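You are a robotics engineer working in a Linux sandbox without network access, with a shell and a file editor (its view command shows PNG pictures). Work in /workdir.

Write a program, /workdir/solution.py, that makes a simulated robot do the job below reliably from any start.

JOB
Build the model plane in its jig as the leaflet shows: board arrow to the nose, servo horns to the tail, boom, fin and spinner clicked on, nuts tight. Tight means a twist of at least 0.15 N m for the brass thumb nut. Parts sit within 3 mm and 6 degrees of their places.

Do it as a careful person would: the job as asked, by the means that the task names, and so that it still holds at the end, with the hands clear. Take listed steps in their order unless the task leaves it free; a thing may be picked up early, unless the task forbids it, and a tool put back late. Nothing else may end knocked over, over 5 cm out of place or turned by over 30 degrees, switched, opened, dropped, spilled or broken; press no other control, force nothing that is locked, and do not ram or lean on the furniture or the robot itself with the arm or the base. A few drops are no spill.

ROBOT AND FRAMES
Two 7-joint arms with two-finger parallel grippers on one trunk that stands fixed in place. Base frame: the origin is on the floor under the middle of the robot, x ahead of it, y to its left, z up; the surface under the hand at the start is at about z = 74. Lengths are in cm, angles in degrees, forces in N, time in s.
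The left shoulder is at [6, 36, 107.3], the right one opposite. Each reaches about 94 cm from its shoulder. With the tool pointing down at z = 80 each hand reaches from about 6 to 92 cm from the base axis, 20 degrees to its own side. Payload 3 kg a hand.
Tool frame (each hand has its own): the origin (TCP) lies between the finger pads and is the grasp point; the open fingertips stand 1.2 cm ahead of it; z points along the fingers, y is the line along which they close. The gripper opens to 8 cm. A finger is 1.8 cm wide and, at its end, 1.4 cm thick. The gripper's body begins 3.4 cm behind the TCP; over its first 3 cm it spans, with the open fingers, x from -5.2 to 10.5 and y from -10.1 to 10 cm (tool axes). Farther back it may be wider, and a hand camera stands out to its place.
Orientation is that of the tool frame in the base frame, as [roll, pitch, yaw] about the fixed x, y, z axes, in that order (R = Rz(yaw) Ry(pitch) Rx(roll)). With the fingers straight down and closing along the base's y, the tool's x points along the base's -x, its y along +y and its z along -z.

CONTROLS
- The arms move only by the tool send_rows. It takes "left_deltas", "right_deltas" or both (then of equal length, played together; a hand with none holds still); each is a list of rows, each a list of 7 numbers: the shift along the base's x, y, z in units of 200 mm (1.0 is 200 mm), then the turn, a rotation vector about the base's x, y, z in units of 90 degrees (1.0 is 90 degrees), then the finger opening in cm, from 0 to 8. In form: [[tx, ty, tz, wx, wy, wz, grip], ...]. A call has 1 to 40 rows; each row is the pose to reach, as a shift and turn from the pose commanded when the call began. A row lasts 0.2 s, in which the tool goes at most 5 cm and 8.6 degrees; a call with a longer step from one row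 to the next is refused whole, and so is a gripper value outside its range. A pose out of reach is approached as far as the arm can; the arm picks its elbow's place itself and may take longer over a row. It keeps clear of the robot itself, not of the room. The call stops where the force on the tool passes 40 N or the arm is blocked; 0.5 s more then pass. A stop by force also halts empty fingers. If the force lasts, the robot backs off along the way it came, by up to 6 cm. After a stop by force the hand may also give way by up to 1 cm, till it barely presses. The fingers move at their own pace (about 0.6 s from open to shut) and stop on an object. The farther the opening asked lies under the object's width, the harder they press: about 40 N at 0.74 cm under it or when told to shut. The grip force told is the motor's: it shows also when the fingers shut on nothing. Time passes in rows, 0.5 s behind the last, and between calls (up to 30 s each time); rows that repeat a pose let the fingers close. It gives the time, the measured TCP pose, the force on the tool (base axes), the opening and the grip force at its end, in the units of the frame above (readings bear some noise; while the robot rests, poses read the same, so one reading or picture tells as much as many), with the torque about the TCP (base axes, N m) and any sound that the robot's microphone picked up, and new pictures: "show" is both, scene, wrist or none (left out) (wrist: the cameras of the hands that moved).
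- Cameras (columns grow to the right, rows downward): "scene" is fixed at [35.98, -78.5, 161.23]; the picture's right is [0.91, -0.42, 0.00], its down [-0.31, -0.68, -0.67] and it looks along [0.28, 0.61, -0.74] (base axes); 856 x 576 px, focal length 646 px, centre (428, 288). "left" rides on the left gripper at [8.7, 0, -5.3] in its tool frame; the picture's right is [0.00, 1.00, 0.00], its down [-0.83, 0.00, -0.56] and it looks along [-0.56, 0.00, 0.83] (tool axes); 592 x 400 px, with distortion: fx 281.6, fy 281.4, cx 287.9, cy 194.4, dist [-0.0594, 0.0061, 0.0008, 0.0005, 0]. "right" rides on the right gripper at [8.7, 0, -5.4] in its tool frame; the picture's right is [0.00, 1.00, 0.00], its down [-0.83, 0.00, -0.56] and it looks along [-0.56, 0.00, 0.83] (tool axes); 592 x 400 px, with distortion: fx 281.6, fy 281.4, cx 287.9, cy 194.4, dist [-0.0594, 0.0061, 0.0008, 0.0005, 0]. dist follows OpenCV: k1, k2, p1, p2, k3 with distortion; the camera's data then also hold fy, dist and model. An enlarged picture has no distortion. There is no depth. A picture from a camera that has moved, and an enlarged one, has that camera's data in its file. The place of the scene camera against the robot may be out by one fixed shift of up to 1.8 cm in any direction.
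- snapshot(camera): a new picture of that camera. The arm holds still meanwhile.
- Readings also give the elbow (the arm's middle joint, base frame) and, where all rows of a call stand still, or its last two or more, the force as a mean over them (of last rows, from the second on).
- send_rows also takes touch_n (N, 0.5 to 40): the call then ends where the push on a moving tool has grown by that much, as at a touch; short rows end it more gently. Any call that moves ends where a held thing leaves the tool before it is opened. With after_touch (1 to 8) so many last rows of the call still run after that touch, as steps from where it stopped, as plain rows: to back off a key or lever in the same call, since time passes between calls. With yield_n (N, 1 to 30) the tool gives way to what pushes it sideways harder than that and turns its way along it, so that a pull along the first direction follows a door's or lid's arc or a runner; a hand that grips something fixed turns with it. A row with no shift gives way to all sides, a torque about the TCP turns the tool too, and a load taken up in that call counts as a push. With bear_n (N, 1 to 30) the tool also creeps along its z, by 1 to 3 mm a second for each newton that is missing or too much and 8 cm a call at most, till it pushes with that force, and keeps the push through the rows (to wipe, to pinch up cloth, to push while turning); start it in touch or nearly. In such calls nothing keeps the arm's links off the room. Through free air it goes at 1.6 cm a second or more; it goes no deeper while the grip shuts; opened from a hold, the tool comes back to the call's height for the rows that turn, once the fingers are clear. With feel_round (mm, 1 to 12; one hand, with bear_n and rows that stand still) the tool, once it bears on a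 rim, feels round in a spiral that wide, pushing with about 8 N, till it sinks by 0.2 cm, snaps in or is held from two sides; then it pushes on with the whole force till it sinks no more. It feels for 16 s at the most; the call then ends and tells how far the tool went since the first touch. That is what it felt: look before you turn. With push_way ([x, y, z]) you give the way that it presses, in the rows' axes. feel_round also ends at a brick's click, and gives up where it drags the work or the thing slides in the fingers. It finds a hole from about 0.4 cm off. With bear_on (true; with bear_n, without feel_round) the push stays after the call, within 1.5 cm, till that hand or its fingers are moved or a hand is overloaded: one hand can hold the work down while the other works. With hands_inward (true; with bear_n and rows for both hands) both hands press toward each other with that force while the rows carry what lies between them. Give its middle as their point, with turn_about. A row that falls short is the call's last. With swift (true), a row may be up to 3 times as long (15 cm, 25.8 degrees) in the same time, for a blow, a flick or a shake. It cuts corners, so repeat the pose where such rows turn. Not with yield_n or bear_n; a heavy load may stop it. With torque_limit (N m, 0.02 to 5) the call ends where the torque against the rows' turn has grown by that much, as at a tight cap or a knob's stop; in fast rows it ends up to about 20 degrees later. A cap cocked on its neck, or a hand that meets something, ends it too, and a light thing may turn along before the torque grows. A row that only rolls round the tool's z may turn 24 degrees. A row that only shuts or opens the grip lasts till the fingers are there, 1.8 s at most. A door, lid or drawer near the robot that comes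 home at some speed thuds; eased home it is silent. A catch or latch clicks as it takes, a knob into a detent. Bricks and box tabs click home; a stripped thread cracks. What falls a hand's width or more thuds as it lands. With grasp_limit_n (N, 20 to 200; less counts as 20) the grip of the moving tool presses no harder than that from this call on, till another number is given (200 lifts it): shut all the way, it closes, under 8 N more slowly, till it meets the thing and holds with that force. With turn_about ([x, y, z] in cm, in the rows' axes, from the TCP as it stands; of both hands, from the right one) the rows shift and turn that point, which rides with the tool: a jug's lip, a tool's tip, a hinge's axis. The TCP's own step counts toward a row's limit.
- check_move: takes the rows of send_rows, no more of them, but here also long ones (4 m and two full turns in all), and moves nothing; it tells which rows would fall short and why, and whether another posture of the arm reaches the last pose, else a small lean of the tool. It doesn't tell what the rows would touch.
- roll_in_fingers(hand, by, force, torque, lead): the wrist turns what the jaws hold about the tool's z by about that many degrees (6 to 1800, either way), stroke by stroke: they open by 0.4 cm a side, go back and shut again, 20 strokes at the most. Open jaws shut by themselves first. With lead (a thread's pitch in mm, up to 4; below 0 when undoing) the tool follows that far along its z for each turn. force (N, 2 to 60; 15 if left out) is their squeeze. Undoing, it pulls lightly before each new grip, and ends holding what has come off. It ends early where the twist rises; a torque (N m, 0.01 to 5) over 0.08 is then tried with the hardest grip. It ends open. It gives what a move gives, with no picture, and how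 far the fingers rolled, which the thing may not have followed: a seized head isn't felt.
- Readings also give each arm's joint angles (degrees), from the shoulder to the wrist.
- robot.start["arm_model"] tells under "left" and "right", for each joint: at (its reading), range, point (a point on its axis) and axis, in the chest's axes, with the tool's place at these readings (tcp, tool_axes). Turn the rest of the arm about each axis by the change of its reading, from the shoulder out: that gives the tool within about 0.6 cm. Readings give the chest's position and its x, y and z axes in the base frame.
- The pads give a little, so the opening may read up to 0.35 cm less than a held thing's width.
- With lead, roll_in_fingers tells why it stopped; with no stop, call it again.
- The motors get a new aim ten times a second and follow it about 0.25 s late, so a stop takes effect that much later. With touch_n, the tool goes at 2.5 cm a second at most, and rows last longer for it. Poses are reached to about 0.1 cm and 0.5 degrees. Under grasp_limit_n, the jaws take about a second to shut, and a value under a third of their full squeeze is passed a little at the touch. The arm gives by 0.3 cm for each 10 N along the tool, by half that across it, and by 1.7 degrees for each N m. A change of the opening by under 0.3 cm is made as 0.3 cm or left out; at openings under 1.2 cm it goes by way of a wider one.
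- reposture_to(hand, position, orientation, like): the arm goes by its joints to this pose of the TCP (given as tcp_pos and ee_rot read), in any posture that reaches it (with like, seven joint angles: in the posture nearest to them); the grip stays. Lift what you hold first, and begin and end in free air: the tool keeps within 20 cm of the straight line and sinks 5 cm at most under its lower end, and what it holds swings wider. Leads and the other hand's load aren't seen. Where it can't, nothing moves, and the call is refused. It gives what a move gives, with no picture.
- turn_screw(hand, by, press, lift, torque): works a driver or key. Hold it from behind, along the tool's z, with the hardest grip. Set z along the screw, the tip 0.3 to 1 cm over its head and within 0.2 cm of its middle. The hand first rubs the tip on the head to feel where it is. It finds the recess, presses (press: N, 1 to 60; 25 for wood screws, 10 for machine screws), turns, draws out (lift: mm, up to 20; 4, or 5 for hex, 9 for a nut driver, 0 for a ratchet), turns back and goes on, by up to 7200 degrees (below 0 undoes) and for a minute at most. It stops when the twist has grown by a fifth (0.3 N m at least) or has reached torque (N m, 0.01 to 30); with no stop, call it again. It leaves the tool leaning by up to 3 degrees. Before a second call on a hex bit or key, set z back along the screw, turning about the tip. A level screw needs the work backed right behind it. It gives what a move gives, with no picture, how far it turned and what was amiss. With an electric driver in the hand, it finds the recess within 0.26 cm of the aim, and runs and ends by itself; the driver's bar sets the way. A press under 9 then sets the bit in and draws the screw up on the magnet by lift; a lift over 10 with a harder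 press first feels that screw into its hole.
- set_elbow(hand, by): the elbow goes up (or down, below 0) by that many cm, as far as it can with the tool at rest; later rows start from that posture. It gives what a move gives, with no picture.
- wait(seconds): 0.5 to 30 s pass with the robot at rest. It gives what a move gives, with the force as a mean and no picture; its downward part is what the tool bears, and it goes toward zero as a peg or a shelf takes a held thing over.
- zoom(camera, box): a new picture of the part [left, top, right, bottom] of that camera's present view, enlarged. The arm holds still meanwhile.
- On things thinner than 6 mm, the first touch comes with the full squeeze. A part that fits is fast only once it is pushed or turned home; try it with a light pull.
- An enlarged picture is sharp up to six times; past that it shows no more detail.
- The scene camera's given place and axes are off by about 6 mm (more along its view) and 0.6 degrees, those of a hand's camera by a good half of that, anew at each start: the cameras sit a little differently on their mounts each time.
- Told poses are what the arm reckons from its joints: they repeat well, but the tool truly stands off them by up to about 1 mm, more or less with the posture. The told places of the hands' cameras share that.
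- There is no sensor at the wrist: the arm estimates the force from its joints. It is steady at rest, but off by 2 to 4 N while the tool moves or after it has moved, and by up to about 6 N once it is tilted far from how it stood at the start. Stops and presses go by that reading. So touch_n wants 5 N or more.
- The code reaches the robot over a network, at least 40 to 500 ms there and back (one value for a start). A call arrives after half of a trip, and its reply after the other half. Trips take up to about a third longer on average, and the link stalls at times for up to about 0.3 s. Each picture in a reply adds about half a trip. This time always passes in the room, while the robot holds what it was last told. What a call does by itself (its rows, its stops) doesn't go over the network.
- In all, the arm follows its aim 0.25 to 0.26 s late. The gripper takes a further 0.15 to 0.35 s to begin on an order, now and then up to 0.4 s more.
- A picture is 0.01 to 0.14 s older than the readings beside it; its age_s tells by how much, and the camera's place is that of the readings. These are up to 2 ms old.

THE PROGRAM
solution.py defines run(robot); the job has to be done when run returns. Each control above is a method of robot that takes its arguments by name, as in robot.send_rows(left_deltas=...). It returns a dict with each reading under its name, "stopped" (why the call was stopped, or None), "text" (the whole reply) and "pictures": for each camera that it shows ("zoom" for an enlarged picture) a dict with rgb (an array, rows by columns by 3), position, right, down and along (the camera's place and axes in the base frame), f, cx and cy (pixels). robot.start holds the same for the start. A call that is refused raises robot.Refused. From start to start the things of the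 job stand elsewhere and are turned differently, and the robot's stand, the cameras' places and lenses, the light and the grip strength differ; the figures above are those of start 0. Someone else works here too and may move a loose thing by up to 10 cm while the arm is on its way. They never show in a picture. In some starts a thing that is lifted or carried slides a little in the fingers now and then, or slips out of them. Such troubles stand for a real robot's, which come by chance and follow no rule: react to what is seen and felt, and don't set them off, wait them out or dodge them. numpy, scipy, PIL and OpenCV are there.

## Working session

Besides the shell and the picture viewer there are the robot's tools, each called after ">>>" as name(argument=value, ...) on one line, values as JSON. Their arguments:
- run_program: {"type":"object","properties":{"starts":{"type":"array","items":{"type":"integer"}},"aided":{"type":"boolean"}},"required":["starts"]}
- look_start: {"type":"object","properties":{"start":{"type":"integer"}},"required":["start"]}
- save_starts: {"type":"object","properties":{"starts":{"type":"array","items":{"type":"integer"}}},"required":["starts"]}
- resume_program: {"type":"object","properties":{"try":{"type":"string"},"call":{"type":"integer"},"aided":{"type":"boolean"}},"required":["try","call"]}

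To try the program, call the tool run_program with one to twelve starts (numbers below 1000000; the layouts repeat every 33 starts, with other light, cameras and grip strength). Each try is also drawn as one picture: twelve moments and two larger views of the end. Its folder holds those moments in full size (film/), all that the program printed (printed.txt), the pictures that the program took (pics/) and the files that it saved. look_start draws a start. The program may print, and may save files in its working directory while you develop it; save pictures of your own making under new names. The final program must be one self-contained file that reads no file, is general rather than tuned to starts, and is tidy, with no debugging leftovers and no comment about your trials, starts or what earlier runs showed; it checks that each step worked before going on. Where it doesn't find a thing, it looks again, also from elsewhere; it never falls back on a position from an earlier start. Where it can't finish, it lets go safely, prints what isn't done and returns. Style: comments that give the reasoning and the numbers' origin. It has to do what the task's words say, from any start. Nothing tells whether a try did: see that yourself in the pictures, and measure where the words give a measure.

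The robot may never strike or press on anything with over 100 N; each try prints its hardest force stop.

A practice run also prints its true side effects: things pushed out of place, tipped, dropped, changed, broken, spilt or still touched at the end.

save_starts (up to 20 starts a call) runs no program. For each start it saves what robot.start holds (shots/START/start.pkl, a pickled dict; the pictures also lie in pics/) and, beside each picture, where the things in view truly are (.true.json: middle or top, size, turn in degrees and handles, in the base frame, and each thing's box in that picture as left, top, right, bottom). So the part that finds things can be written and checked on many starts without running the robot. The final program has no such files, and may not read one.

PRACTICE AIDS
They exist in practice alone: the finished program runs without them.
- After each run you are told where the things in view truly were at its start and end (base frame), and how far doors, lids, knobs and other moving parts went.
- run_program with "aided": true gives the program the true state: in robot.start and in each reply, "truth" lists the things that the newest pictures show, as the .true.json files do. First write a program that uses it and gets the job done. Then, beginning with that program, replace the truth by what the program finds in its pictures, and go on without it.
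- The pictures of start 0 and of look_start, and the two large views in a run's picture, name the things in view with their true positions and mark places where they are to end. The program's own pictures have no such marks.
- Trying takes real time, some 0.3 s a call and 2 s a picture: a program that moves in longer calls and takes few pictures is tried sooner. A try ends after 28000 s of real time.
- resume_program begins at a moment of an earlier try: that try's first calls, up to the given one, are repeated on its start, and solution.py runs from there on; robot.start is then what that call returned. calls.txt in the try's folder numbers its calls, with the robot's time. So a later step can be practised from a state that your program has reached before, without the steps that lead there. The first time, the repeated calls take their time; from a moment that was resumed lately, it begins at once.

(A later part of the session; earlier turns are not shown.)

```bash
cd /workdir; (cat dev/surveys.txt | xargs -P2 -n4 python dev/k5.py > /tmp/k5.out 2>&1 &) ; sed -n 1,235p src/i_plan.py
```

```text
# ----------------------------------------------------------------------------------------------
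# Choosing arm and grip for a part, and the stops on the table that it may need on its way.
# ----------------------------------------------------------------------------------------------

# From this far back along the tool the camera sees a part at 37 degrees to the fingers.
HOVER = 6.5


def lean(R):
    """The cost of tool axes: fingers straight down are best, and the line that they close along should be level."""
    down, tilt = np.degrees(np.arccos(np.clip(-R[..., 2, 2], -1, 1))), np.degrees(np.arcsin(np.minimum(np.abs(R[..., 2, 1]), 1)))
    return np.where((down < 92) & (tilt < 22), (down / 55) ** 2 + (tilt / 15) ** 2, np.inf)


class Stance:
    """An arm's way to stand at a part in the pose T: the margins' costs over a grip's shifts, and all other cost."""

    def __init__(self, T, crowding, cost):
        self.T, self.crowding, self.cost = T, crowding, cost


class Station:
    """Where a part is taken or left: any of some poses, which it leaves or enters by the shift `out`.
    That of a `step` is its seat, or lies `short` of it.  A part that comes here on an `errand` serves as a stick
    on its way, and has to reach 7 cm ahead of the TCP for that: then the gripper's body passes over the fuselage."""

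    def __init__(self, bench, poses, obstacles, margins, out=3 * Z, step=None, short=0.0):
        self.bench, self.poses, self.obstacles, self.margins = bench, np.array(poses), obstacles, margins
        self.out, self.step, self.short, self.errand, self.known = out, step, short, None, {}
        self.upright = step is not None and step.fix == "thread"
        middle = self.poses[:, :3, 3].mean(0)
        self.points = obstacles.points[np.sum((obstacles.points - middle) ** 2, 1) < 34 ** 2]
        self.arms = [arm for arm in bench.arms if np.linalg.norm((middle - arm.chain.shoulder)[:2]) < 104]

    def leans(self, grip):
        costs = lean(self.poses @ grip.T) + (np.inf if self.errand and grip.ahead < 7 else 0)
        return np.where(costs < 1e-3, costs, np.inf) if self.upright else costs

    def stances(self, grip, arm):
        """The few best ways for that arm to stand here with that grip."""
        if grip not in self.known:
            self.known[grip] = [Stance(T, grip.crowding(T, self.points, self.bench.plane[2, 3], self.margins)
                                       + np.where(self.upright * grip.sideways, np.inf, 0)[:, None], cost)
                                for T, cost in zip(self.poses, self.leans(grip)) if cost < np.inf]
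        if (grip, arm) not in self.known:
            found, other = [], self.bench.other(arm)
            for stance in self.known[grip]:
                costs = grip.costs + stance.crowding
                tool = stance.T @ grip.at(costs.argmin())
                if costs.min() < np.inf and np.linalg.norm((tool[:3, 3] - arm.chain.shoulder)[:2]) < 90 \
                        and self.obstacles.walled(apply(tool, PALM.points)) > 0.3:
                    q, strain = arm.chain.posture(tool)
                    if strain < 8 and self.obstacles.arm_gap(arm.chain.balls(q), other.balls(other.parked)) > -0.5:
                        found.append((costs.min(), Stance(stance.T, stance.crowding, stance.cost + 0.4 * strain)))
            self.known[grip, arm] = [stance for _, stance in sorted(found, key=lambda f: f[0] + f[1].cost)[:5]]
        return self.known[grip, arm]

    def margin(self, cost):
        return next(margin for margin in self.margins if margin.cost == cost)


class Move:
    """One arm carries a part from `source` to `goal`, with the tool at `hold` in the part's frame."""

    stick = None

    def __init__(self, arm, grip, take, taken, put, left):
        costs = grip.costs + taken.crowding + left.crowding
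        index = costs.argmin()
        self.cost = costs.flat[index] + taken.cost + left.cost
        if self.cost < np.inf:
            self.arm, self.grip, self.hold, self.source, self.goal = arm, grip, grip.at(index), taken.T, left.T
            self.take, self.put, self.shape, self.site = take, put, grip.shape, grip.T[:3, 3]
            self.opening = min(grip.width + 2 * take.margin(taken.crowding.flat[index]).pads, 8)
            self.release = min(grip.width + 2 * put.margin(left.crowding.flat[index]).pads, 8)

    def __lt__(self, other):
        return self.cost < other.cost

    def follow(self, T, q, shifted, reserve=7):
        """The pose and posture after a straight shift, or None if the arm can't follow it all the way."""
        for s in (0.25, 0.5, 0.75, 1):
            here, last = shift(*s * shifted) @ T, q
            q = None if last is None else self.arm.chain.posture(here, last, reserve)[0]
            if q is None or np.abs(q - last).max() > 30:
                return None
        return here, q

    def comes_and_goes(self, bench, taking, leaving):
        """Whether the empty hand gets to the part, by way of its `hover`, and away from it afterwards.
        What has gone wrong twice isn't tried a third time."""
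        arm, parked = self.arm, (self.arm.parking, self.arm.parked)
        tried = [move.source @ move.hold for move in bench.failed if move.arm is arm and move.shape is self.shape]
        if sum(np.linalg.norm((T - taking[0])[:3, 3]) < 2 and angle_between(T, taking[0]) < 15 for T in tried) > 1 \
                or min(self.take.obstacles.hand_gaps(taking[0], self.opening)) < 0:
            return False
        self.hover, back = (self.follow(T, q, -cm * T[:3, 2], 2) for (T, q), cm in ((taking, HOVER), (leaving, HOVER / 2)))
        return bool(self.hover and back
                    and bench.route(arm, parked, self.hover, self.take.obstacles.beside(self.shape, self.source),
                                    self.opening if self.stick else 8, self.stick)
                    and bench.route(arm, back, parked, self.put.obstacles.beside(self.shape, self.goal), self.release, self.stick))

    def works(self, bench):
        """Follows the whole move through, and keeps the pose and posture `above` its goal."""
        taking, leaving = ((T, self.arm.chain.posture(T)[0]) for T in (self.source @ self.hold, self.goal @ self.hold))
        self.above = self.follow(*leaving, self.put.out)
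        return bool(self.above and self.comes_and_goes(bench, taking, leaving) and bench.route(
            self.arm, taking, self.above, self.take.obstacles, self.grip.width, (self.shape, inv(self.hold))))

    def swept(self):
        """The poses that the tool and the part go through near where the part lies."""
        return [self.source @ self.hold @ shift(0, 0, -back) for back in np.linspace(0, HOVER, 5)], [self.source]


class Drag(Move):
    """A move that draws a part along just over the table.  The jaws may stand askew, and then turn it as they shut."""

    LIFT = 0.25

    def __init__(self, arm, grip, take, taken):
        super().__init__(arm, grip, take, taken, take, taken)
        tool, site = self.source @ self.hold, apply(self.source, grip.T[:3, 3])
        across = self.source[:3, grip.axis] * np.sign(grip.T[grip.axis, 1])
        self.turned = shift(*site) @ turn(Z, np.degrees(swing(Z, across, tool[:3, 1]))) @ shift(*-site) @ self.source

    def swept(self):
        way = (self.goal - self.source)[:3, 3]
        shifts = [shift(*s * way + self.LIFT * Z) for s in np.linspace(0, 1, 2 + int(np.linalg.norm(way)))]
        return ([S @ self.source @ self.hold for S in shifts] + super().swept()[0],
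                [S @ T for S in shifts for T in (self.source, self.turned)])

    def works(self, bench):
        obstacles, (tools, poses) = self.take.obstacles, self.swept()
        if any(obstacles.gap(self.shape, T) < (0.1 if k > 3 else -0.1) for k, T in enumerate(poses)) \
                or any(np.any(np.less(obstacles.hand_gaps(T, self.opening), (0.1, 0.4))) for T in tools[1:]):
            return False
        taking = self.source @ self.hold, self.arm.chain.posture(self.source @ self.hold)[0]
        leaving = self.follow(*taking, (self.goal - self.source)[:3, 3])
        return bool(leaving) and self.comes_and_goes(bench, taking, leaving)


class Push(Drag):
    """A finger pushes a part along the table with one of its four sides.  With the jaws open, most of the gripper's
    body stands to one side of that finger, so this works in corners where no grip does.  Where even that finds no
    room, or no reach, a long part in the hand serves as a `stick`: that is its shape and its pose in the tool.

    The `numbers` are the tool's yaw, pitch and roll, the finger's place along the tool's y, how high the tip stays
    over the table and how far beside the part's middle, and the length of the push."""

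    LOW, HIGH = np.array([(-180, -35, -30, -4, 0.2, -0.4, 2.5), (180, 52, 30, 4, 1.0, 0.4, 17)])

    def __init__(self, arm, part, take, stick, side, numbers):
        self.arm, self.shape, self.source, self.take, self.put = arm, part.shape, part.T, take, take
        self.stick, self.side, self.numbers, self.site = stick, side, numbers, part.shape.middle
        yaw, pitch, roll, offset, lift, beside, length = numbers
        R = turn(Z, yaw) @ turn(X, roll) @ turn(Y, pitch) @ DOWN
        self.opening = self.release = arm.gap if stick else 2 * abs(offset)
        self.way = unit(apply(R, side) * (1, 1, 0))
        self.goal = shift(*length * self.way) @ part.T
        # Coordinates along the push, across it and up from the table under the part's middle.
        frame = pose(np.c_[self.way, np.cross(Z, self.way), Z], np.r_[apply(part.T, self.site)[:2], take.bench.plane[2, 3]])
        body = apply(inv(frame) @ part.T, part.shape.cloud)
        body = body[np.abs(body[:, 1]) < 1]
        tips = ([(stick[0], R @ stick[1])] if stick else []) + fingers(R, self.opening)[::1 if offset > 0 else -1]
        tips = [apply(T, shape.cloud) @ frame[:3, :3] for shape, T in tips]
        z, lowest = lift - min(tip[:, 2].min() for tip in tips), tips[0][:, 2].min()
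        self.overlap = body[:, 2].max(initial=0) - lowest - z
        face = tips[0][tips[0][:, 2] < lowest + np.clip(self.overlap, 0.3, 1.5)]
        # A stick's far end is known less well than a finger, and one that lies nearly level has no end to push with.
        place = (body[:, 0].min(initial=0) - (0.8 if stick else 0.45) - face[:, 0].max(), beside - face[:, 1].mean(), z)
        self.hold = inv(part.T) @ pose(R, apply(frame, place))
        # A side that slants may tip the part or ride up on it.
        self.cost = (apply(R, side)[2] / 0.45) ** 2 + (pitch / 50) ** 2 + (roll / 30) ** 2 + lift + abs(beside) + length / 12 \
            + max(np.ptp(face[:, :2], axis=0).max() - 4, 0) + 5 * max(0.35 - lift, 0) * bool(stick)

    def room(self, obstacles, tool):
        gaps = np.add(obstacles.hand_gaps(tool, self.opening), (0.1, -0.1))
        return min(*gaps, obstacles.gap(self.stick[0], tool @ self.stick[1]) - 0.1) if self.stick else min(gaps)

    def margins(self, empty, full):
        """The room to spare at places along the way, among obstacles without the part and with it."""
        start, way = self.source @ self.hold, (self.goal - self.source)[:3, 3]
        yield self.overlap - 0.2
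        for along, back in ((0, 0), (1, 0), (0.5, 0), (0, 2), (0.25, 0), (0.75, 0), (0, 4), (0, HOVER), (1, 2), (1, 4)):
            tool = shift(*along * way) @ start @ shift(0, 0, -back)
            yield self.arm.chain.slack(tool) + 0.1
            yield self.room(empty if along else full, tool)

    def swept(self):
        way = (self.goal - self.source)[:3, 3]
        poses = [shift(*s * way) @ self.source for s in np.linspace(0, 1, 2 + int(2 * np.linalg.norm(way)))]
        return [T @ self.hold for T in poses] + Move.swept(self)[0], poses

    def works(self, bench):
        start, way = self.source @ self.hold, (self.goal - self.source)[:3, 3]
        taking = start, self.arm.chain.posture(start, reserve=2)[0]
        leaving = self.follow(*taking, way, 2)
        return bool(leaving) and all(self.room(self.take.obstacles, tool) > 0.04 for tool in self.swept()[0]) \
            and self.comes_and_goes(bench, taking, leaving)


class Places:
    """How awkward it would be to take a part that was shifted over the table, and how far it can slide each way."""

    def __init__(self, bench, part):
        self.bench, self.middle, things = bench, apply(part.T, part.shape.middle), bench.obstacles(part)
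        self.outline = apply(part.T, part.shape.cloud)[::5, :2]
        things.around(self.middle, 32 + part.shape.radius)
        # The gripper's body comes down to 4 cm over the table and reaches 10.3 cm to each side.
        self.tall, self.every = (np.unique(np.round(2 * things.points[things.points[:, 2] > bench.plane[2, 3] + z, :2]), axis=0) / 2
                                 for z in (3.7, -1))
        self.every, least = cKDTree(self.every), min(things.gap(part.shape, part.T) - 0.03, 0.1)
        self.free = [next((cm - 0.5 for cm in np.arange(0.5, 18, 0.5) if not bench.on_table(self.middle + cm * way)
                           or things.gap(part.shape, shift(*cm * way) @ part.T) < least), 18) for way in ring(0, 0, 0, 1, 72)]
        self.here = self.cost(np.zeros(3))

    def cost(self, way):
        reach = min(np.linalg.norm((self.middle + way - arm.chain.shoulder)[:2]) for arm in self.bench.arms)
        (x, y), narrow = (self.tall - (self.middle + way)[:2]).T, np.zeros(6)
        # How far tall things reach into a circle of 12 cm, along each of six lines through its middle.
        np.maximum.at(narrow, (np.degrees(np.arctan2(y, x)) // 30 % 6).astype(int), 12 - np.hypot(x, y))
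        return narrow.max() / 4 + narrow.mean() / 2 + max(reach - 75, 0) / 2 + max(35 - reach, 0) \
            + max(3 - self.every.query(self.outline + way[:2], distance_upper_bound=3)[0].min(), 0) / 2

    def gain(self, way):
        """How much better the place at the end of that shift is; nothing if the part can't slide there."""
        free = self.free[round(np.degrees(np.arctan2(way[1], way[0])) / 5) % 72]
        return self.here - self.cost(way) if np.linalg.norm(way) <= free else 0


def moves(kind, take, put):
    """The moves from one station to another, about in the order of their cost."""
    bounds = [(grip.cost + take.leans(grip).min() + put.leans(grip).min(), grip) for grip in kind.grips]
```

```bash
cd /workdir; sed -n 236,460p src/i_plan.py
```

```text
    waiting = []
    for bound, grip in sorted((b for b in bounds if b[0] < np.inf), key=lambda b: b[0]):
        # What a grip costs beyond this bound is seldom under 0.5.
        while waiting and waiting[0].cost < bound + 0.5:
            yield heapq.heappop(waiting)
        for arm in take.arms:
            if arm in put.arms and grip.costs.min() < np.inf:
                for taken in take.stances(grip, arm):
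                    for move in (Move(arm, grip, take, taken, put, left) for left in put.stances(grip, arm)):
                        if move.cost < np.inf:
                            heapq.heappush(waiting, move)
    yield from sorted(waiting)


class Planner(Bench):
    def __init__(self, robot):
        super().__init__(robot)
        self.steps, self.failed, self.doubtful, spare = leaflet_steps(), [], [], list(self.parts)
        for step in self.steps:
            step.part = spare.pop([part.kind for part in spare].index(step.kind))

    def target(self, step):
        """Where the step's part belongs, and the way out from there."""
        base = self.plane if step.on is None else step.on.part.T if step.on.part.mounted else self.target(step.on)[0]
        return base @ step.place, base[:3, :3] @ step.out

    def coming(self, steps):
        """The parts of those steps that are still to do, as they will stand."""
        return [(step.kind.shape, self.target(step)[0]) for step in steps if not step.part.mounted]

    def source(self, part, T, obstacles):
        return Station(self, [T @ S for S in part.kind.alike], obstacles, TAKING)

    def seat(self, step, obstacles, short=0.0):
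        """The station at the step's place, or `short` of it for a grip that can't go the whole way."""
        T, out = self.target(step)
        return Station(self, [shift(*short * out) @ T @ S for S in step.kind.alike], obstacles, LEAVING,
                       (step.lead + 1 - short) * out, step, short)

    def surroundings(self, step):
        """The things round the step's part as they will stand at its turn."""
        earlier = [other for other in self.steps[:self.steps.index(step)] if not other.part.mounted]
        return Obstacles(self.plane, self.things(step.part, *[other.part for other in earlier]) + self.coming(earlier))

    def seats(self, step):
        then = self.surroundings(step)
        return [self.seat(step, then, short) for short in (0, 0.55) if step.lead > short + 0.5 and not (short and step.fix == "thread")]

    def spots(self, part, obstacles):
        """Free places on the table, away from the plane as it will be: two in easy reach of both arms, one of each."""
        things = Obstacles(self.plane, obstacles.things + self.coming(self.steps))
        spots = apply(self.plane, list(itertools.product(np.arange(-52, 46, 2.0), np.arange(-38 + part.shape.radius, 20, 2), [0])))
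        free = cKDTree(things.points[:, :2]).query(spots[:, :2])[0] - part.shape.radius
        spots, costs = spots[free > 2], np.maximum(9 - free[free > 2], 0) / 2
        away = np.linalg.norm(spots - part.T[:3, 3], axis=1)
        each = []
        for arm in self.arms:
            reach, apart = (np.linalg.norm((spots - point)[:, :2], axis=1) for point in (arm.chain.shoulder, self.other(arm).parking[:3, 3]))
            each.append(np.maximum(reach - 62, 0) / 8 + np.maximum(42 - reach, 0) / 6 + np.maximum(32 - apart, 0) / 3)
        chosen = []
        for awkward in (np.max(each, 0), np.max(each, 0), *each):
            chosen += itertools.islice((spot for spot in spots[np.argsort(costs + awkward + away / 60)]
                                        if all(np.linalg.norm(spot - other) > 12 for other in chosen)), 1)
        return chosen

    def stops(self, part, obstacles):
        """Stations on the table, for each way that the part can lie.  The hand can turn a part by some 85 degrees
        between two stops, so the part may also be left on an edge, to rock the last 14 degrees by itself."""
        stations, table = [], self.plane[2, 3]
        for spot in self.spots(part, obstacles):
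            for rest in part.kind.rests:
                centred = shift(*-apply(rest, part.shape.middle)[:2]) @ rest
                tilts = [turn(axis, 14 * s) for axis in (X, Y) for s in SIDES]
                for count, rocks in ((18, [np.eye(4)]), (8, tilts))[:1 + (rest[2, :3] @ part.T[2, :3] < 0.7)]:
                    poses = [part.kind.grounded(shift(*spot) @ S @ rock @ centred, table) for S in spins(count) for rock in rocks]
                    stations.append(Station(self, poses, obstacles, LEAVING[:1]))
        return stations

    def onward(self, part, take, via, seats, count, limit):
        """The first move of a way to one of the seats by `count` of the stops, whose last move costs under the limit."""
        if not count:
            for seat in seats:
                cheap = itertools.takewhile(lambda move: move.cost < limit, moves(part.kind, take, seat))
                sound = (move for move in cheap if move.cost + 3 * move.grip.cost < limit)
                for move in itertools.islice(sound, 12):
                    if move.works(self):
                        return move
            return None
        for stop in via:
            tried = []
            for move in itertools.islice(moves(part.kind, take, stop), 80):
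                if len(tried) < 5 and time.process_time() < self.patience \
                        and not any(part.kind.same(move.goal, goal, 1, 50) for goal in tried) and move.works(self):
                    tried.append(move.goal)
                    there = self.source(part, part.kind.settled(move.goal, self.plane[2, 3]), (stop if count > 1 else seats[0]).obstacles)
                    if self.onward(part, there, via, seats, count - 1, limit):
                        return move
        return None

    def ways(self, part, obstacles, seats, tries):
        """The first move toward one of the seats, for the first of these (stops, limit) pairs that has one, or None."""
        take, via = self.source(part, part.T, obstacles), self.stops(part, obstacles)
        for count, limit in tries:
            self.patience = time.process_time() + 2 * limit + 5
            move = self.onward(part, take, via, seats, count, limit)
            if move:
                return move
        return None

    def plan(self, step):
        """The next move for the step's part, as things will stand at the step's turn, or None.
        A stop on the table is worth it where it leads to a much better hold."""
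        return self.ways(step.part, self.surroundings(step), self.seats(step), ((0, 5), (1, 5), (0, 14), (1, 14), (2, 14)))

    def clearing(self, step, room=0.2):
        """A move that takes the step's part from its place now, best to where it can be mounted from, or None.
        If it has to be a push, that leaves the hand so much `room`."""
        part, now = step.part, self.obstacles(step.part)
        take = self.source(part, part.T, now)
        # What lies upside down is best turned onto its side.
        via = sorted(self.stops(part, now), key=lambda stop: part.T[2, 2] < -0.7 and abs(stop.poses[0][2, 2]) > 0.5)
        anywhere = next((move for stop in via for move in itertools.islice(moves(part.kind, take, stop), 12) if move.works(self)), None)
        if anywhere:
            return self.ways(part, now, self.seats(step), ((1, 5), (1, 14))) or anywhere
        return self.drag(part, take) or self.push(part, take.arms, room)

    def endangered(self, step):
        """Whether the step's part lies where the plane will grow, or where it will be out of the hand's way by then."""
        ahead = self.coming(self.steps[:self.steps.index(step)])
        return Obstacles(self.plane, ahead).gap(step.kind.shape, step.part.T) < 1.5 or not self.plan(step)

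    def drag(self, part, take):
        """A way to draw a part that no grip can lift to where the hand has room and reach for it, or None."""
        places, ways = Places(self, part), np.vstack([ring(0, 0, 0, r, 24) for r in (3, 6, 9, 13, 17)])
        gains = np.array([places.gain(way) - np.linalg.norm(way) / 15 for way in ways])
        goals = [shift(*ways[k]) for k in np.argsort(-gains) if gains[k] > 0.5]
        self.patience = time.process_time() + 60
        # The better half of the places is worth a search through all the pinches.
        for some in filter(None, (goals[:len(goals) // 2:1 + len(goals) // 30], goals[len(goals) // 2::1 + len(goals) // 20])):
            for grip in part.kind.pinches(part.T[2, :3]) if time.process_time() < self.patience else ():
                for arm in take.arms if take.leans(grip).min() < np.inf and grip.costs.min() < np.inf else ():
                    for move in (Drag(arm, grip, take, taken) for taken in take.stances(grip, arm)[:2]):
                        for goal in some:
                            move.goal = goal @ move.source
                            if move.works(self):
                                return move
        return None

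    def push(self, part, arms, wanted, stick=None):
        """A way to push a part to a better place with the `wanted` room to spare, or None.  That room is often a narrow
        one among seven numbers: many tries are strewn over their ranges, then the better ones are varied ever less."""
        places, random = Places(self, part), np.random.default_rng(len(self.failed))
        take = self.source(part, part.T, self.obstacles(part))
        empty = Obstacles(self.plane, take.obstacles.things, 0.8).around(places.middle, 45 if stick else 36)
        full = empty.beside(part.shape, part.T).around(places.middle, 35 if stick else 24)

        def rated(push, bar):
            gain = places.gain((push.goal - push.source)[:3, 3])
            base, least = min(gain, 5) - push.cost if gain > 0.2 * places.here else -np.inf, 0.6
            for margin in push.margins(empty, full) if base > -np.inf else ():
                least = min(least, margin)
                if base + 12 * least < bar:
                    break
            return base + 12 * least, least, push

        span, tries = Push.HIGH - Push.LOW, []
        for arm, side in itertools.product(arms, (X, -X, Y, -Y)):
            tries += heapq.nlargest(8, (rated(Push(arm, part, take, stick, side, Push.LOW + span * random.random(7)), -25)
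                                        for _ in range(1000)), key=lambda t: t[0])
        for keep, step in ((48, 0.12), (28, 0.06), (16, 0.03), (12, 0.015)):
            tries = heapq.nlargest(keep, (t for t in tries if t[0] > -np.inf), key=lambda t: t[0])
            for k, _ in itertools.product(range(len(tries)), range(90)):
                merit, _, push = tries[k]
                varied = push.numbers + span * step * (0.4, 1, 1, 2, 2, 3, 2) * random.normal(size=7) * (random.random(7) < 0.5)
                varied[1:] = np.clip(varied, Push.LOW, Push.HIGH)[1:]
                tries[k] = max(tries[k], rated(Push(push.arm, part, take, stick, push.side, varied), merit), key=lambda t: t[0])
        self.log("  pushes", [(round(m, 1), round(l, 2)) for m, l, _ in sorted(tries, key=lambda t: -t[0])[:5]])
        return next((push for _, least, push in sorted(tries, key=lambda t: -t[0]) if least > wanted and push.works(self)), None)

    def stick_move(self, stick, arm, errand):
        """The next move toward having that long part in this arm's hand as a stick, or None."""
        now = self.obstacles(stick)
        ends = [stop for stop in self.stops(stick, now) if arm in stop.arms]
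        for stop in ends:
            stop.arms, stop.errand = [arm], errand
        return self.ways(stick, now, ends, ((0, 14), (1, 14))) if ends else None

    def second_grip(self, step):
        """A move that takes the step's part where it stands, not quite home, with room to push it on."""
        part, (T, out), obstacles = step.part, self.target(step), self.obstacles(step.part)
        proud = (part.T - T)[:3, 3] @ out
        for short in (0, 0.15, 0.55) if proud > 0.8 else (0, 0.15):
            seat = self.seat(step, obstacles, short)
            for move in itertools.islice((m for m in moves(part.kind, seat, seat) if m.source is m.goal), 12):
                if move.works(self):
                    move.source = shift(*(proud - short) * out) @ move.goal
                    return move
        return None

    def blocker(self, step, staying, room):
        """The step of the loose part that is most in the way of the hand at this step's part, or None."""
        near = {other: other.part.T for other in self.steps if other is not step and other not in staying
                and not other.part.mounted and other.part.T is not None
                and np.linalg.norm((other.part.T - step.part.T)[:3, 3]) < 20 + other.kind.shape.radius}
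        for other in near:
            other.part.T = None
        move = near and self.clearing(step, room)
        for other, T in near.items():
            other.part.T = T
        if not move:
            return None
        tools, poses = move.swept()
        gaps = {}
        for other, T in near.items():
            thing = Obstacles(self.plane, [(other.kind.shape, T)])
            gaps[other] = min(*(min(thing.hand_gaps(tool, move.opening)) for tool in tools),
                              *(thing.gap(step.kind.shape, place) for place in poses))
        return min(gaps, key=gaps.get)
```

```bash
cd /workdir; cat src/j_job.py
```

```text
# ----------------------------------------------------------------------------------------------
# The job: taking parts, setting them down or in place, and checking each of these.
# ----------------------------------------------------------------------------------------------

# With fewer edge points than these in view, a part counts as hidden.
FEW = 40


class Job(Planner):
    def take_stock(self):
        """Finds the jig, the leaflet and the parts, and how the cameras truly sit."""
        self.plane = self.find_jig([Picture(self.robot.start["pictures"][arm.side], arm.camera, fingers(arm.tool, arm.gap))
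                                    for arm in self.arms])
        # Nothing on the bench is higher than the leaflet's 25 cm, so these moves need no map.
        for x, y, z in ((46, 24, 112), (38, 26, 122), (56, 28, 116)):
            if self.plane is None:
                for arm, s in zip(self.arms, (1, -1)):
                    T = shift(x, s * y, z) @ DOWN
                    arm.swing_to(arm.chain.posture(T)[0], T)
                self.plane = self.find_jig([arm.picture() for arm in self.arms])
        if self.plane is None:
            raise Trouble("the jig wasn't found")
        pictures = []
        for round in range(3):
            pictures += self.survey(round)
            if self.calibrate(pictures):
                self.leaflet = self.find_leaflet(pictures)
                self.locate([part for part in self.parts if part.T is None], pictures, dropped=round > 0)
                if self.leaflet is not None and all(part.T is not None for part in self.parts):
                    return
        if self.leaflet is None:
            raise Trouble("the fuselage and the leaflet didn't both show clearly")

    def views(self, arm, part, T, near):
        """Pictures of a part in the pose T: a close one round the point `near`, and a whole one if the part is large."""
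        if part.shape.radius < 4:
            return [arm.picture(apply(T, part.shape.middle), part.shape.radius + 0.3)]
        return [arm.picture(near, 3.0), arm.picture()]

    def search(self, part):
        """Looks for a part that isn't where it was thought to be: round where it was last, then all over the table."""
        if part.last_seen is not None:
            near, pictures = np.r_[part.last_seen[:2], self.plane[2, 3]], []
            arm = min(self.arms, key=lambda arm: np.linalg.norm(arm.chain.shoulder - near))
            self.park(self.other(arm))
            arm.jaws(8)
            for angle in (0, 70, -70):
                side = apply(turn(Z, angle), unit((arm.chain.shoulder - near) * (1, 1, 0)))
                if self.look_from(arm, near + 28 * Z + 10 * side, near, side):
                    pictures.append(arm.picture())
                    if len(pictures) > 1 and self.locate([part], pictures, dropped=True):
                        return
        if not any(self.locate([part], self.survey(round), dropped=True) for round in range(3)):
            raise Failure(f"the {part.kind.name} wasn't found")

    def sight(self, arm, part, move, T, slack):
        """The pose of a part that is about to be taken, from a close look; it was thought to be T."""
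        site = move.site
        fit = self.settle(part, T, self.views(arm, part, T, apply(T, site)), slack)
        self.log("  sight", f"{fit.support:.2f}/{fit.count}", fit.moved[:3], np.degrees(fit.moved[3:]))
        if fit.count < FEW:
            # The plane is in the camera's way: what was seen before has to do.
            fit.T = T
        elif fit.support < 0.45:
            part.lose(apply(T, part.shape.middle))
            raise Trouble("it isn't where it was")
        if part.kind.round and abs(T[2, 2]) > 0.7:
            # A round part shows no turn about its axis.
            fit.T = shift(*(apply(fit.T, site) - apply(T, site))) @ T
        part.T = part.kind.grounded(part.kind.nearest(fit.T, T), apply(T, part.shape.points)[:, 2].min())
        if not part.kind.same(part.T, T, 0.8 * slack, 10 * slack):
            raise Trouble("it has moved a little")
        return part.T

    def doubt(self, point, but=None):
        """After a touch where all should be free: the loose parts round there may have been moved."""
        self.doubtful += [part for part in self.parts if part is not but and part.T is not None and not (part.mounted or part.pushes)
                          and np.linalg.norm((part.T[:3, 3] - point)[:2]) < 14 + part.shape.radius]

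    def close_in(self, arm, tool):
        arm.go(tool @ shift(0, 0, -3.0))
        left = np.linalg.norm(arm.feel(tool, 8, 0.4))
        if left > 0.25:
            self.doubt(tool[:3, 3])
            raise Trouble(f"the hand touched something {left:.1f} cm early")

    def approach(self, part, move):
        """Brings the open hand to a part.  As that may be moved meanwhile, it is looked at again on the way."""
        arm = move.arm
        self.park(self.other(arm))
        self.travel(arm, *move.hover)
        arm.jaws(move.opening)
        T = self.sight(arm, part, move, move.source, 0.5)
        if isinstance(move, Push):
            T = shift(*apply(T, move.site) - apply(move.source, move.site)) @ move.source
        if min(self.obstacles(part).hand_gaps(T @ move.hold, move.opening)) < -0.1:
            raise Trouble("it lies a little otherwise, and leaves no room for that grip")
        self.close_in(arm, T @ move.hold)

    def take(self, part, move):
        """Grips a part, after a last look just before the jaws shut."""
        arm, site = move.arm, move.site
        self.approach(part, move)
        self.sight(arm, part, move, part.T, 0.35)
        arm.shut(20 if move.grip.askew else part.kind.squeeze)
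        self.log("  shut", "gap %.2f of %.2f" % (arm.gap, move.grip.width), arm.reply[arm.side + "_grasp_force"])
        # The pads give by up to 0.35 cm, and a round part sinks into their grooves.
        if not move.grip.thickness - 0.55 < arm.gap < move.grip.width + 0.15:
            raise Trouble(f"the jaws shut to {arm.gap:.1f} cm, not {move.grip.thickness:.1f} cm")
        # Shutting centres the part between the pads and turns its faces square to them.
        off = apply(inv(arm.tool) @ part.T, site) - apply(inv(move.hold), site)
        part.in_hand = shift(*off * (1, 0, 1)) @ inv(move.hold)

    def check_hold(self, arm, part, pictures):
        """Measures how the part sits in the fingers, and returns whether it was in view for that.
        It can slide along the pads and turn about their normal."""
        T, others = arm.tool @ part.in_hand, self.things(part)
        firm = Fit(part.shape, T, pictures, (0.07, 0.06, 0.07, 0.7, 1.0, 0.7), 0.25, arm.tool, arm.tool[:3, 3], others)
        slid = Fit(part.shape, T, pictures, (0.5, 0.06, 0.5, 1.0, 10, 1.0), 1.0, arm.tool, arm.tool[:3, 3], others)
        fit = slid if slid.support > firm.support + 0.06 else firm
        self.log("  hold", f"{firm.support:.2f} {slid.support:.2f}/{firm.count}", firm.moved[:3], np.degrees(firm.moved[3:]), slid.moved[:3], np.degrees(slid.moved[3:]))
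        if firm.count < FEW:
            return False
        if fit.support < 0.4:
            raise Trouble("it doesn't show in the fingers as it should")
        part.in_hand = inv(arm.tool) @ fit.T
        return True

    def base_seen(self, step, pictures, part_pose):
        """How far off these pictures show what the step's part goes on: this takes out the arm's own error."""
        base, where = step.on and step.on.part, self.target(step)[0][:3, 3]
        shape, T = (base.shape, base.T) if base else (FUSELAGE, self.plane)
        others = [thing for thing in self.things(step.part, base) if thing[0] is not shape] + [(step.kind.shape, part_pose)]
        fit = Fit(shape, T, pictures, (0.12, 0.12, 0.1, *[0.7 if base else 0.2] * 3), 0.3, pivot=where, others=others)
        self.log("  base", f"{fit.support:.2f}/{fit.count}", fit.moved[:3], np.degrees(fit.moved[3:]), np.sqrt(np.diag(fit.covariance))[:3] * 10)
        return fit.T @ inv(T) if fit.support > 0.35 else np.eye(4)

    def let_go(self, arm, part, opening):
        part.T, part.in_hand = arm.tool @ part.in_hand, None
        arm.jaws(opening)
        arm.go(arm.aim @ shift(0, 0, -HOVER / 2), 0.6)

    def set_down(self, part, move, T):
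        """Sets the held part down on the table, in about the pose T."""
        arm = move.arm
        self.travel(arm, shift(0, 0, 3) @ T @ move.hold, part=part)
        self.check_hold(arm, part, self.views(arm, part, arm.tool @ part.in_hand, arm.tool[:3, 3]))
        tool = part.kind.grounded(T @ move.hold @ part.in_hand, self.plane[2, 3] + 0.04) @ inv(part.in_hand)
        arm.go(shift(0, 0, 0.8) @ tool, 1.0)
        left = np.linalg.norm(arm.feel(tool))
        self.log("  down", left)
        if left > 0.5:
            self.doubt(arm.tool[:3, 3], part)
            raise Trouble(f"it touched something {left:.1f} cm over the table")
        self.let_go(arm, part, move.release)
        part.T = part.kind.settled(part.T, self.plane[2, 3])

    def draw_out(self, part, move):
        """Draws the held part along and lets it go.  How it lies then is left to a new look."""
        arm = move.arm
        arm.go(shift(0, 0, move.LIFT) @ arm.aim)
        left = arm.feel(move.goal @ inv(move.source) @ arm.aim, 8, 0.6)
        self.log("  drawn", left)
        arm.feel(shift(0, 0, -move.LIFT) @ arm.aim)
        self.let_go(arm, part, move.release)
        self.park(arm)
        part.lose(apply(part.T, part.shape.middle))

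    def shove(self, part, push, stick=None):
        """Pushes a part along, gently, with the finger or stick that stands behind it.  It is left to a new look."""
        arm, start = push.arm, push.arm.aim
        left = arm.feel(push.goal @ inv(push.source) @ start, 8, 0.6)
        self.log("  pushed", left)
        part.T = arm.aim @ inv(start) @ part.T
        try:
            arm.go(shift(*-0.4 * push.way) @ arm.aim, 0.4)
            arm.go(arm.aim @ shift(0, 0, -HOVER / 2), 0.6)
            self.park(arm, stick)
        finally:
            part.lose(apply(part.T, part.shape.middle))

    def rake(self, arm, stick, part):
        """Pushes a part out of its corner with the long part that was just taken."""
        self.park(arm, stick)
        self.check_hold(arm, stick, self.views(arm, stick, arm.tool @ stick.in_hand, arm.tool[:3, 3]))
        push = self.push(part, [arm], 0.05, (stick.shape, stick.in_hand))
        if push:
            self.log(part.kind.name, "rake", describe(push))
            self.travel(arm, *push.hover, part=stick)
            self.close_in(arm, push.source @ push.hold)
            self.shove(part, push, stick)

    def insert(self, step, move):
        """Brings the held part onto its pegs or into its pocket, aiming by pictures that show both."""
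        arm, part = move.arm, step.part
        seat, out = self.target(step)
        self.travel(arm, *move.above, part=part)
        for attempt in range(3):
            pictures = self.views(arm, part, arm.tool @ part.in_hand, arm.tool[:3, 3])
            pictures += [arm.picture(seat[:3, 3] + step.lead / 2 * out, 4.5)] if len(pictures) < 2 else []
            if not self.check_hold(arm, part, pictures):
                # The propeller's blade can stand between camera and spinner; from farther out it doesn't.
                self.travel(arm, shift(*6 * out) @ move.above[0], part=part)
                self.check_hold(arm, part, self.views(arm, part, arm.tool @ part.in_hand, arm.tool[:3, 3]))
                self.travel(arm, *move.above, part=part)
            goal = self.base_seen(step, pictures, arm.tool @ part.in_hand) @ move.goal
            tool, way = goal @ inv(part.in_hand), np.linalg.norm(move.put.out) - 1
            arm.go(shift(*(way + 0.4) * out) @ tool, 0.4)
            left = -arm.feel(tool) @ out
            self.log("  in", "left %.2f of %.2f" % (left, way), arm.force, (arm.reply["stopped"] or "")[:60], arm.clicked)
            if left > 0.15 and step.fix != "thread":
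                arm.bear(-out, 12, **({"feel_round": 3} if left > way - 0.45 else {}))
                left = (arm.tool - tool)[:3, 3] @ out
                self.log("  on", "left %.2f" % left, apply(inv(tool), arm.tool[:3, 3]), arm.force, arm.clicked, said(arm))
            # A nut sinks 0.4 cm over the stud's tip before it meets the thread.
            if left < way - (0.25 if step.fix == "thread" else 0.45):
                return
            arm.go(shift(*(way + 1) * out) @ tool, 0.5)
        raise Trouble("it doesn't go in")

    def press(self, arm, step):
        """Pushes the held part home; one that has to click, harder each time till it does."""
        for newtons in (14, 22, 30) if step.fix == "click" else (8,):
            if not arm.clicked:
                arm.bear(-self.target(step)[1], newtons)
                self.log("  press", newtons, arm.tool[:3, 3], arm.force, said(arm))

    def tighten(self, arm):
        """Runs a nut down its 1 mm thread.  0.25 N m leaves room for the wrist's error over the 0.15 asked for."""
        for _ in range(6):
            reply = arm.call("roll_in_fingers", hand=arm.side, by=1800, force=15, torque=0.25, lead=1.0)
            arm.aim, arm.opening = arm.tool, arm.gap
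            self.log("  roll", arm.tool[:3, 3], arm.gap, said(arm))
            if reply["stopped"]:
                return "torque asked" in reply["stopped"]
        return False

    def check_seat(self, arm, step):
        """Looks at the part in its place, and returns how far out it stands along its way in."""
        part, (seat, out) = step.part, self.target(step)
        axes = pose(np.c_[unit(np.cross(self.plane[:3, 1], out)), self.plane[:3, 1], out], (0, 0, 0))
        for back in (0, 6):
            if back:
                self.travel(arm, shift(*back * out) @ arm.aim)
            pictures = self.views(arm, part, part.T, seat[:3, 3])
            pictures += [arm.picture(seat[:3, 3], 4.5)] if len(pictures) < 2 else []
            drift = self.base_seen(step, pictures, part.T)
            home, others = drift @ part.kind.nearest(seat, part.T), [(shape, drift @ T) for shape, T in self.things(part)]
            fit = Fit(part.shape, home, pictures, (0.06, 0.06, 0.4, 1.5, 1.5, 1.5), 0.7, axes, home[:3, 3], others)
            if fit.count >= FEW:
                break
        self.log("  seat", f"{fit.support:.2f}/{fit.count}", fit.moved[:3], np.degrees(fit.moved[3:]))
        if fit.support < 0.4:
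            part.lose(seat[:3, 3])
            raise Trouble("it doesn't show in its place")
        part.T = inv(drift) @ fit.T
        return fit.moved[2]

    def mount(self, step, move):
        """Puts the held part in its place, or pushes it on there, and checks that it is home and fast."""
        arm, part = move.arm, step.part
        arm.clicked = False
        if not part.pushes:
            self.insert(step, move)
        if step.fix == "thread":
            fast = self.tighten(arm)
        else:
            if part.pushes or step.fix == "click" and not move.put.short:
                self.press(arm, step)
            fast = arm.clicked and step.fix == "click"
        part.pushes += 1
        self.let_go(arm, part, move.release)
        proud = self.check_seat(arm, step)
        # The task allows 0.3 cm; a picture tells the depth to about 0.1.
        if fast and proud > 0.4:
            raise Failure(f"the {part.kind.name} is stuck {proud:.1f} cm short of its place")
        part.mounted = fast or step.fix is None and proud < 0.22

    def carry_out(self, part, move):
        """Makes a move and returns whether it went well.  If not, it gets to a state that the job can go on from."""
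        self.log(part.kind.name, "mount" if move.put.step else "stick" if move.put.errand else type(move).__name__.lower(), describe(move))
        try:
            if isinstance(move, Push):
                self.approach(part, move)
                self.shove(part, move)
            else:
                self.take(part, move)
                if move.put.step:
                    self.mount(move.put.step, move)
                elif isinstance(move, Drag):
                    self.draw_out(part, move)
                else:
                    if move.put.errand:
                        part.T = move.goal
                        self.rake(move.arm, part, move.put.errand)
                    self.set_down(part, move, move.goal)
            self.checkpoint()
            return True
        except Trouble as trouble:
            print(f"{part.kind.name}: {trouble}")
            self.log("  TROUBLE", trouble)
            self.failed.append(move)
            self.recover(part, move)
            self.checkpoint()
            return False

    def make_room(self, step, waiting, room):
        """Moves a neighbour of the step's part away, if that helps; returns whether it does."""
        blocker = self.blocker(step, waiting, room)
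        if blocker:
            self.log(step.kind.name, "blocked by", blocker.kind.name)
            self.advance(blocker, False, (*waiting, step))
        return bool(blocker)

    def free(self, step, waiting):
        """Does something for a part that the hand can't get at: moves a neighbour away, or else pushes it with a
        finger that has very little room, or else with the boom or the bridge.  Returns whether there was a way."""
        part = step.part
        arms = sorted(self.arms, key=lambda arm: np.linalg.norm(arm.chain.shoulder - part.T[:3, 3]))
        if self.make_room(step, waiting, 0.2):
            return True
        push = self.push(part, arms, 0.1)
        if push:
            self.carry_out(part, push)
        if push or self.make_room(step, waiting, 0.1):
            return True
        sticks = [other for kind in (BOOM, BRIDGE) for other in self.parts if other.kind is kind and other is not part and not other.mounted]
        for arm, stick in itertools.product(arms, sticks):
            for _ in range(4):
                if stick.T is None:
                    self.search(stick)
                move = self.stick_move(stick, arm, part)
                went = move and self.carry_out(stick, move)
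                if part.T is None:
                    return True
                if not move or went and move.put.errand:
                    break
        return False

    def advance(self, step, mounting, waiting=()):
        """Mounts the step's part or, ahead of its turn, sees to it that it can be mounted then.
        If other steps are `waiting` for the room that the part takes up, it only goes out of their way."""
        part = step.part
        for _ in range(14):
            while self.doubtful:
                other = self.doubtful.pop()
                if other.T is not None:
                    other.lose(apply(other.T, other.shape.middle))
            for lost in [other for other in self.parts if other.T is None]:
                self.search(lost)
            if not (mounting or waiting or self.endangered(step)):
                return
            # What doesn't go home when it is pushed on twice is taken out and put in anew.
            move = part.pushes in (1, 2) and self.second_grip(step)
            if not move:
                part.pushes = 0
                move = mounting and self.plan(step) or self.clearing(step)
            if not move:
                if not self.free(step, waiting):
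                    raise Failure(f"the {part.kind.name} lies where no hand can take it")
            elif self.carry_out(part, move) and (part.mounted or waiting):
                return
        raise Failure(f"the {part.kind.name} gave trouble time after time")

    def recover(self, part, move):
        """After a trouble: a part that is still held goes back to the table, and a lost one is looked for."""
        arm = move.arm
        if part.in_hand is None:
            arm.jaws(move.opening)
            if np.linalg.norm((arm.tool - move.source @ move.hold)[:3, 3]) < HOVER - 1:
                arm.go(move.hover[0], 0.8)
            return
        if arm.gap > 0.5:
            try:
                T, table = move.source, self.plane[2, 3]
                if apply(T, part.shape.points)[:, 2].min() > table + 0.3:
                    T = part.kind.grounded(shift(*self.spots(part, self.obstacles(part))[0] - apply(T, part.shape.middle)) @ T, table)
                part.pushes = 0
                return self.set_down(part, move, T)
            except Trouble:
                if arm.gap > 0.5:
                    raise
        part.lose(arm.tool[:3, 3])

    def build(self):
        for k, step in enumerate(self.steps):
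            if not step.part.mounted:
                # From the boom on, the plane overhangs the table: first clear away what would be caught under it.
                for later in self.steps[k + 1:] if step.kind is BOOM else ():
                    self.advance(later, False)
                    self.checkpoint()
                self.advance(step, True)

    def finish(self):
        for arm in self.arms:
            self.park(arm)

    def checkpoint(self):
        pass
```

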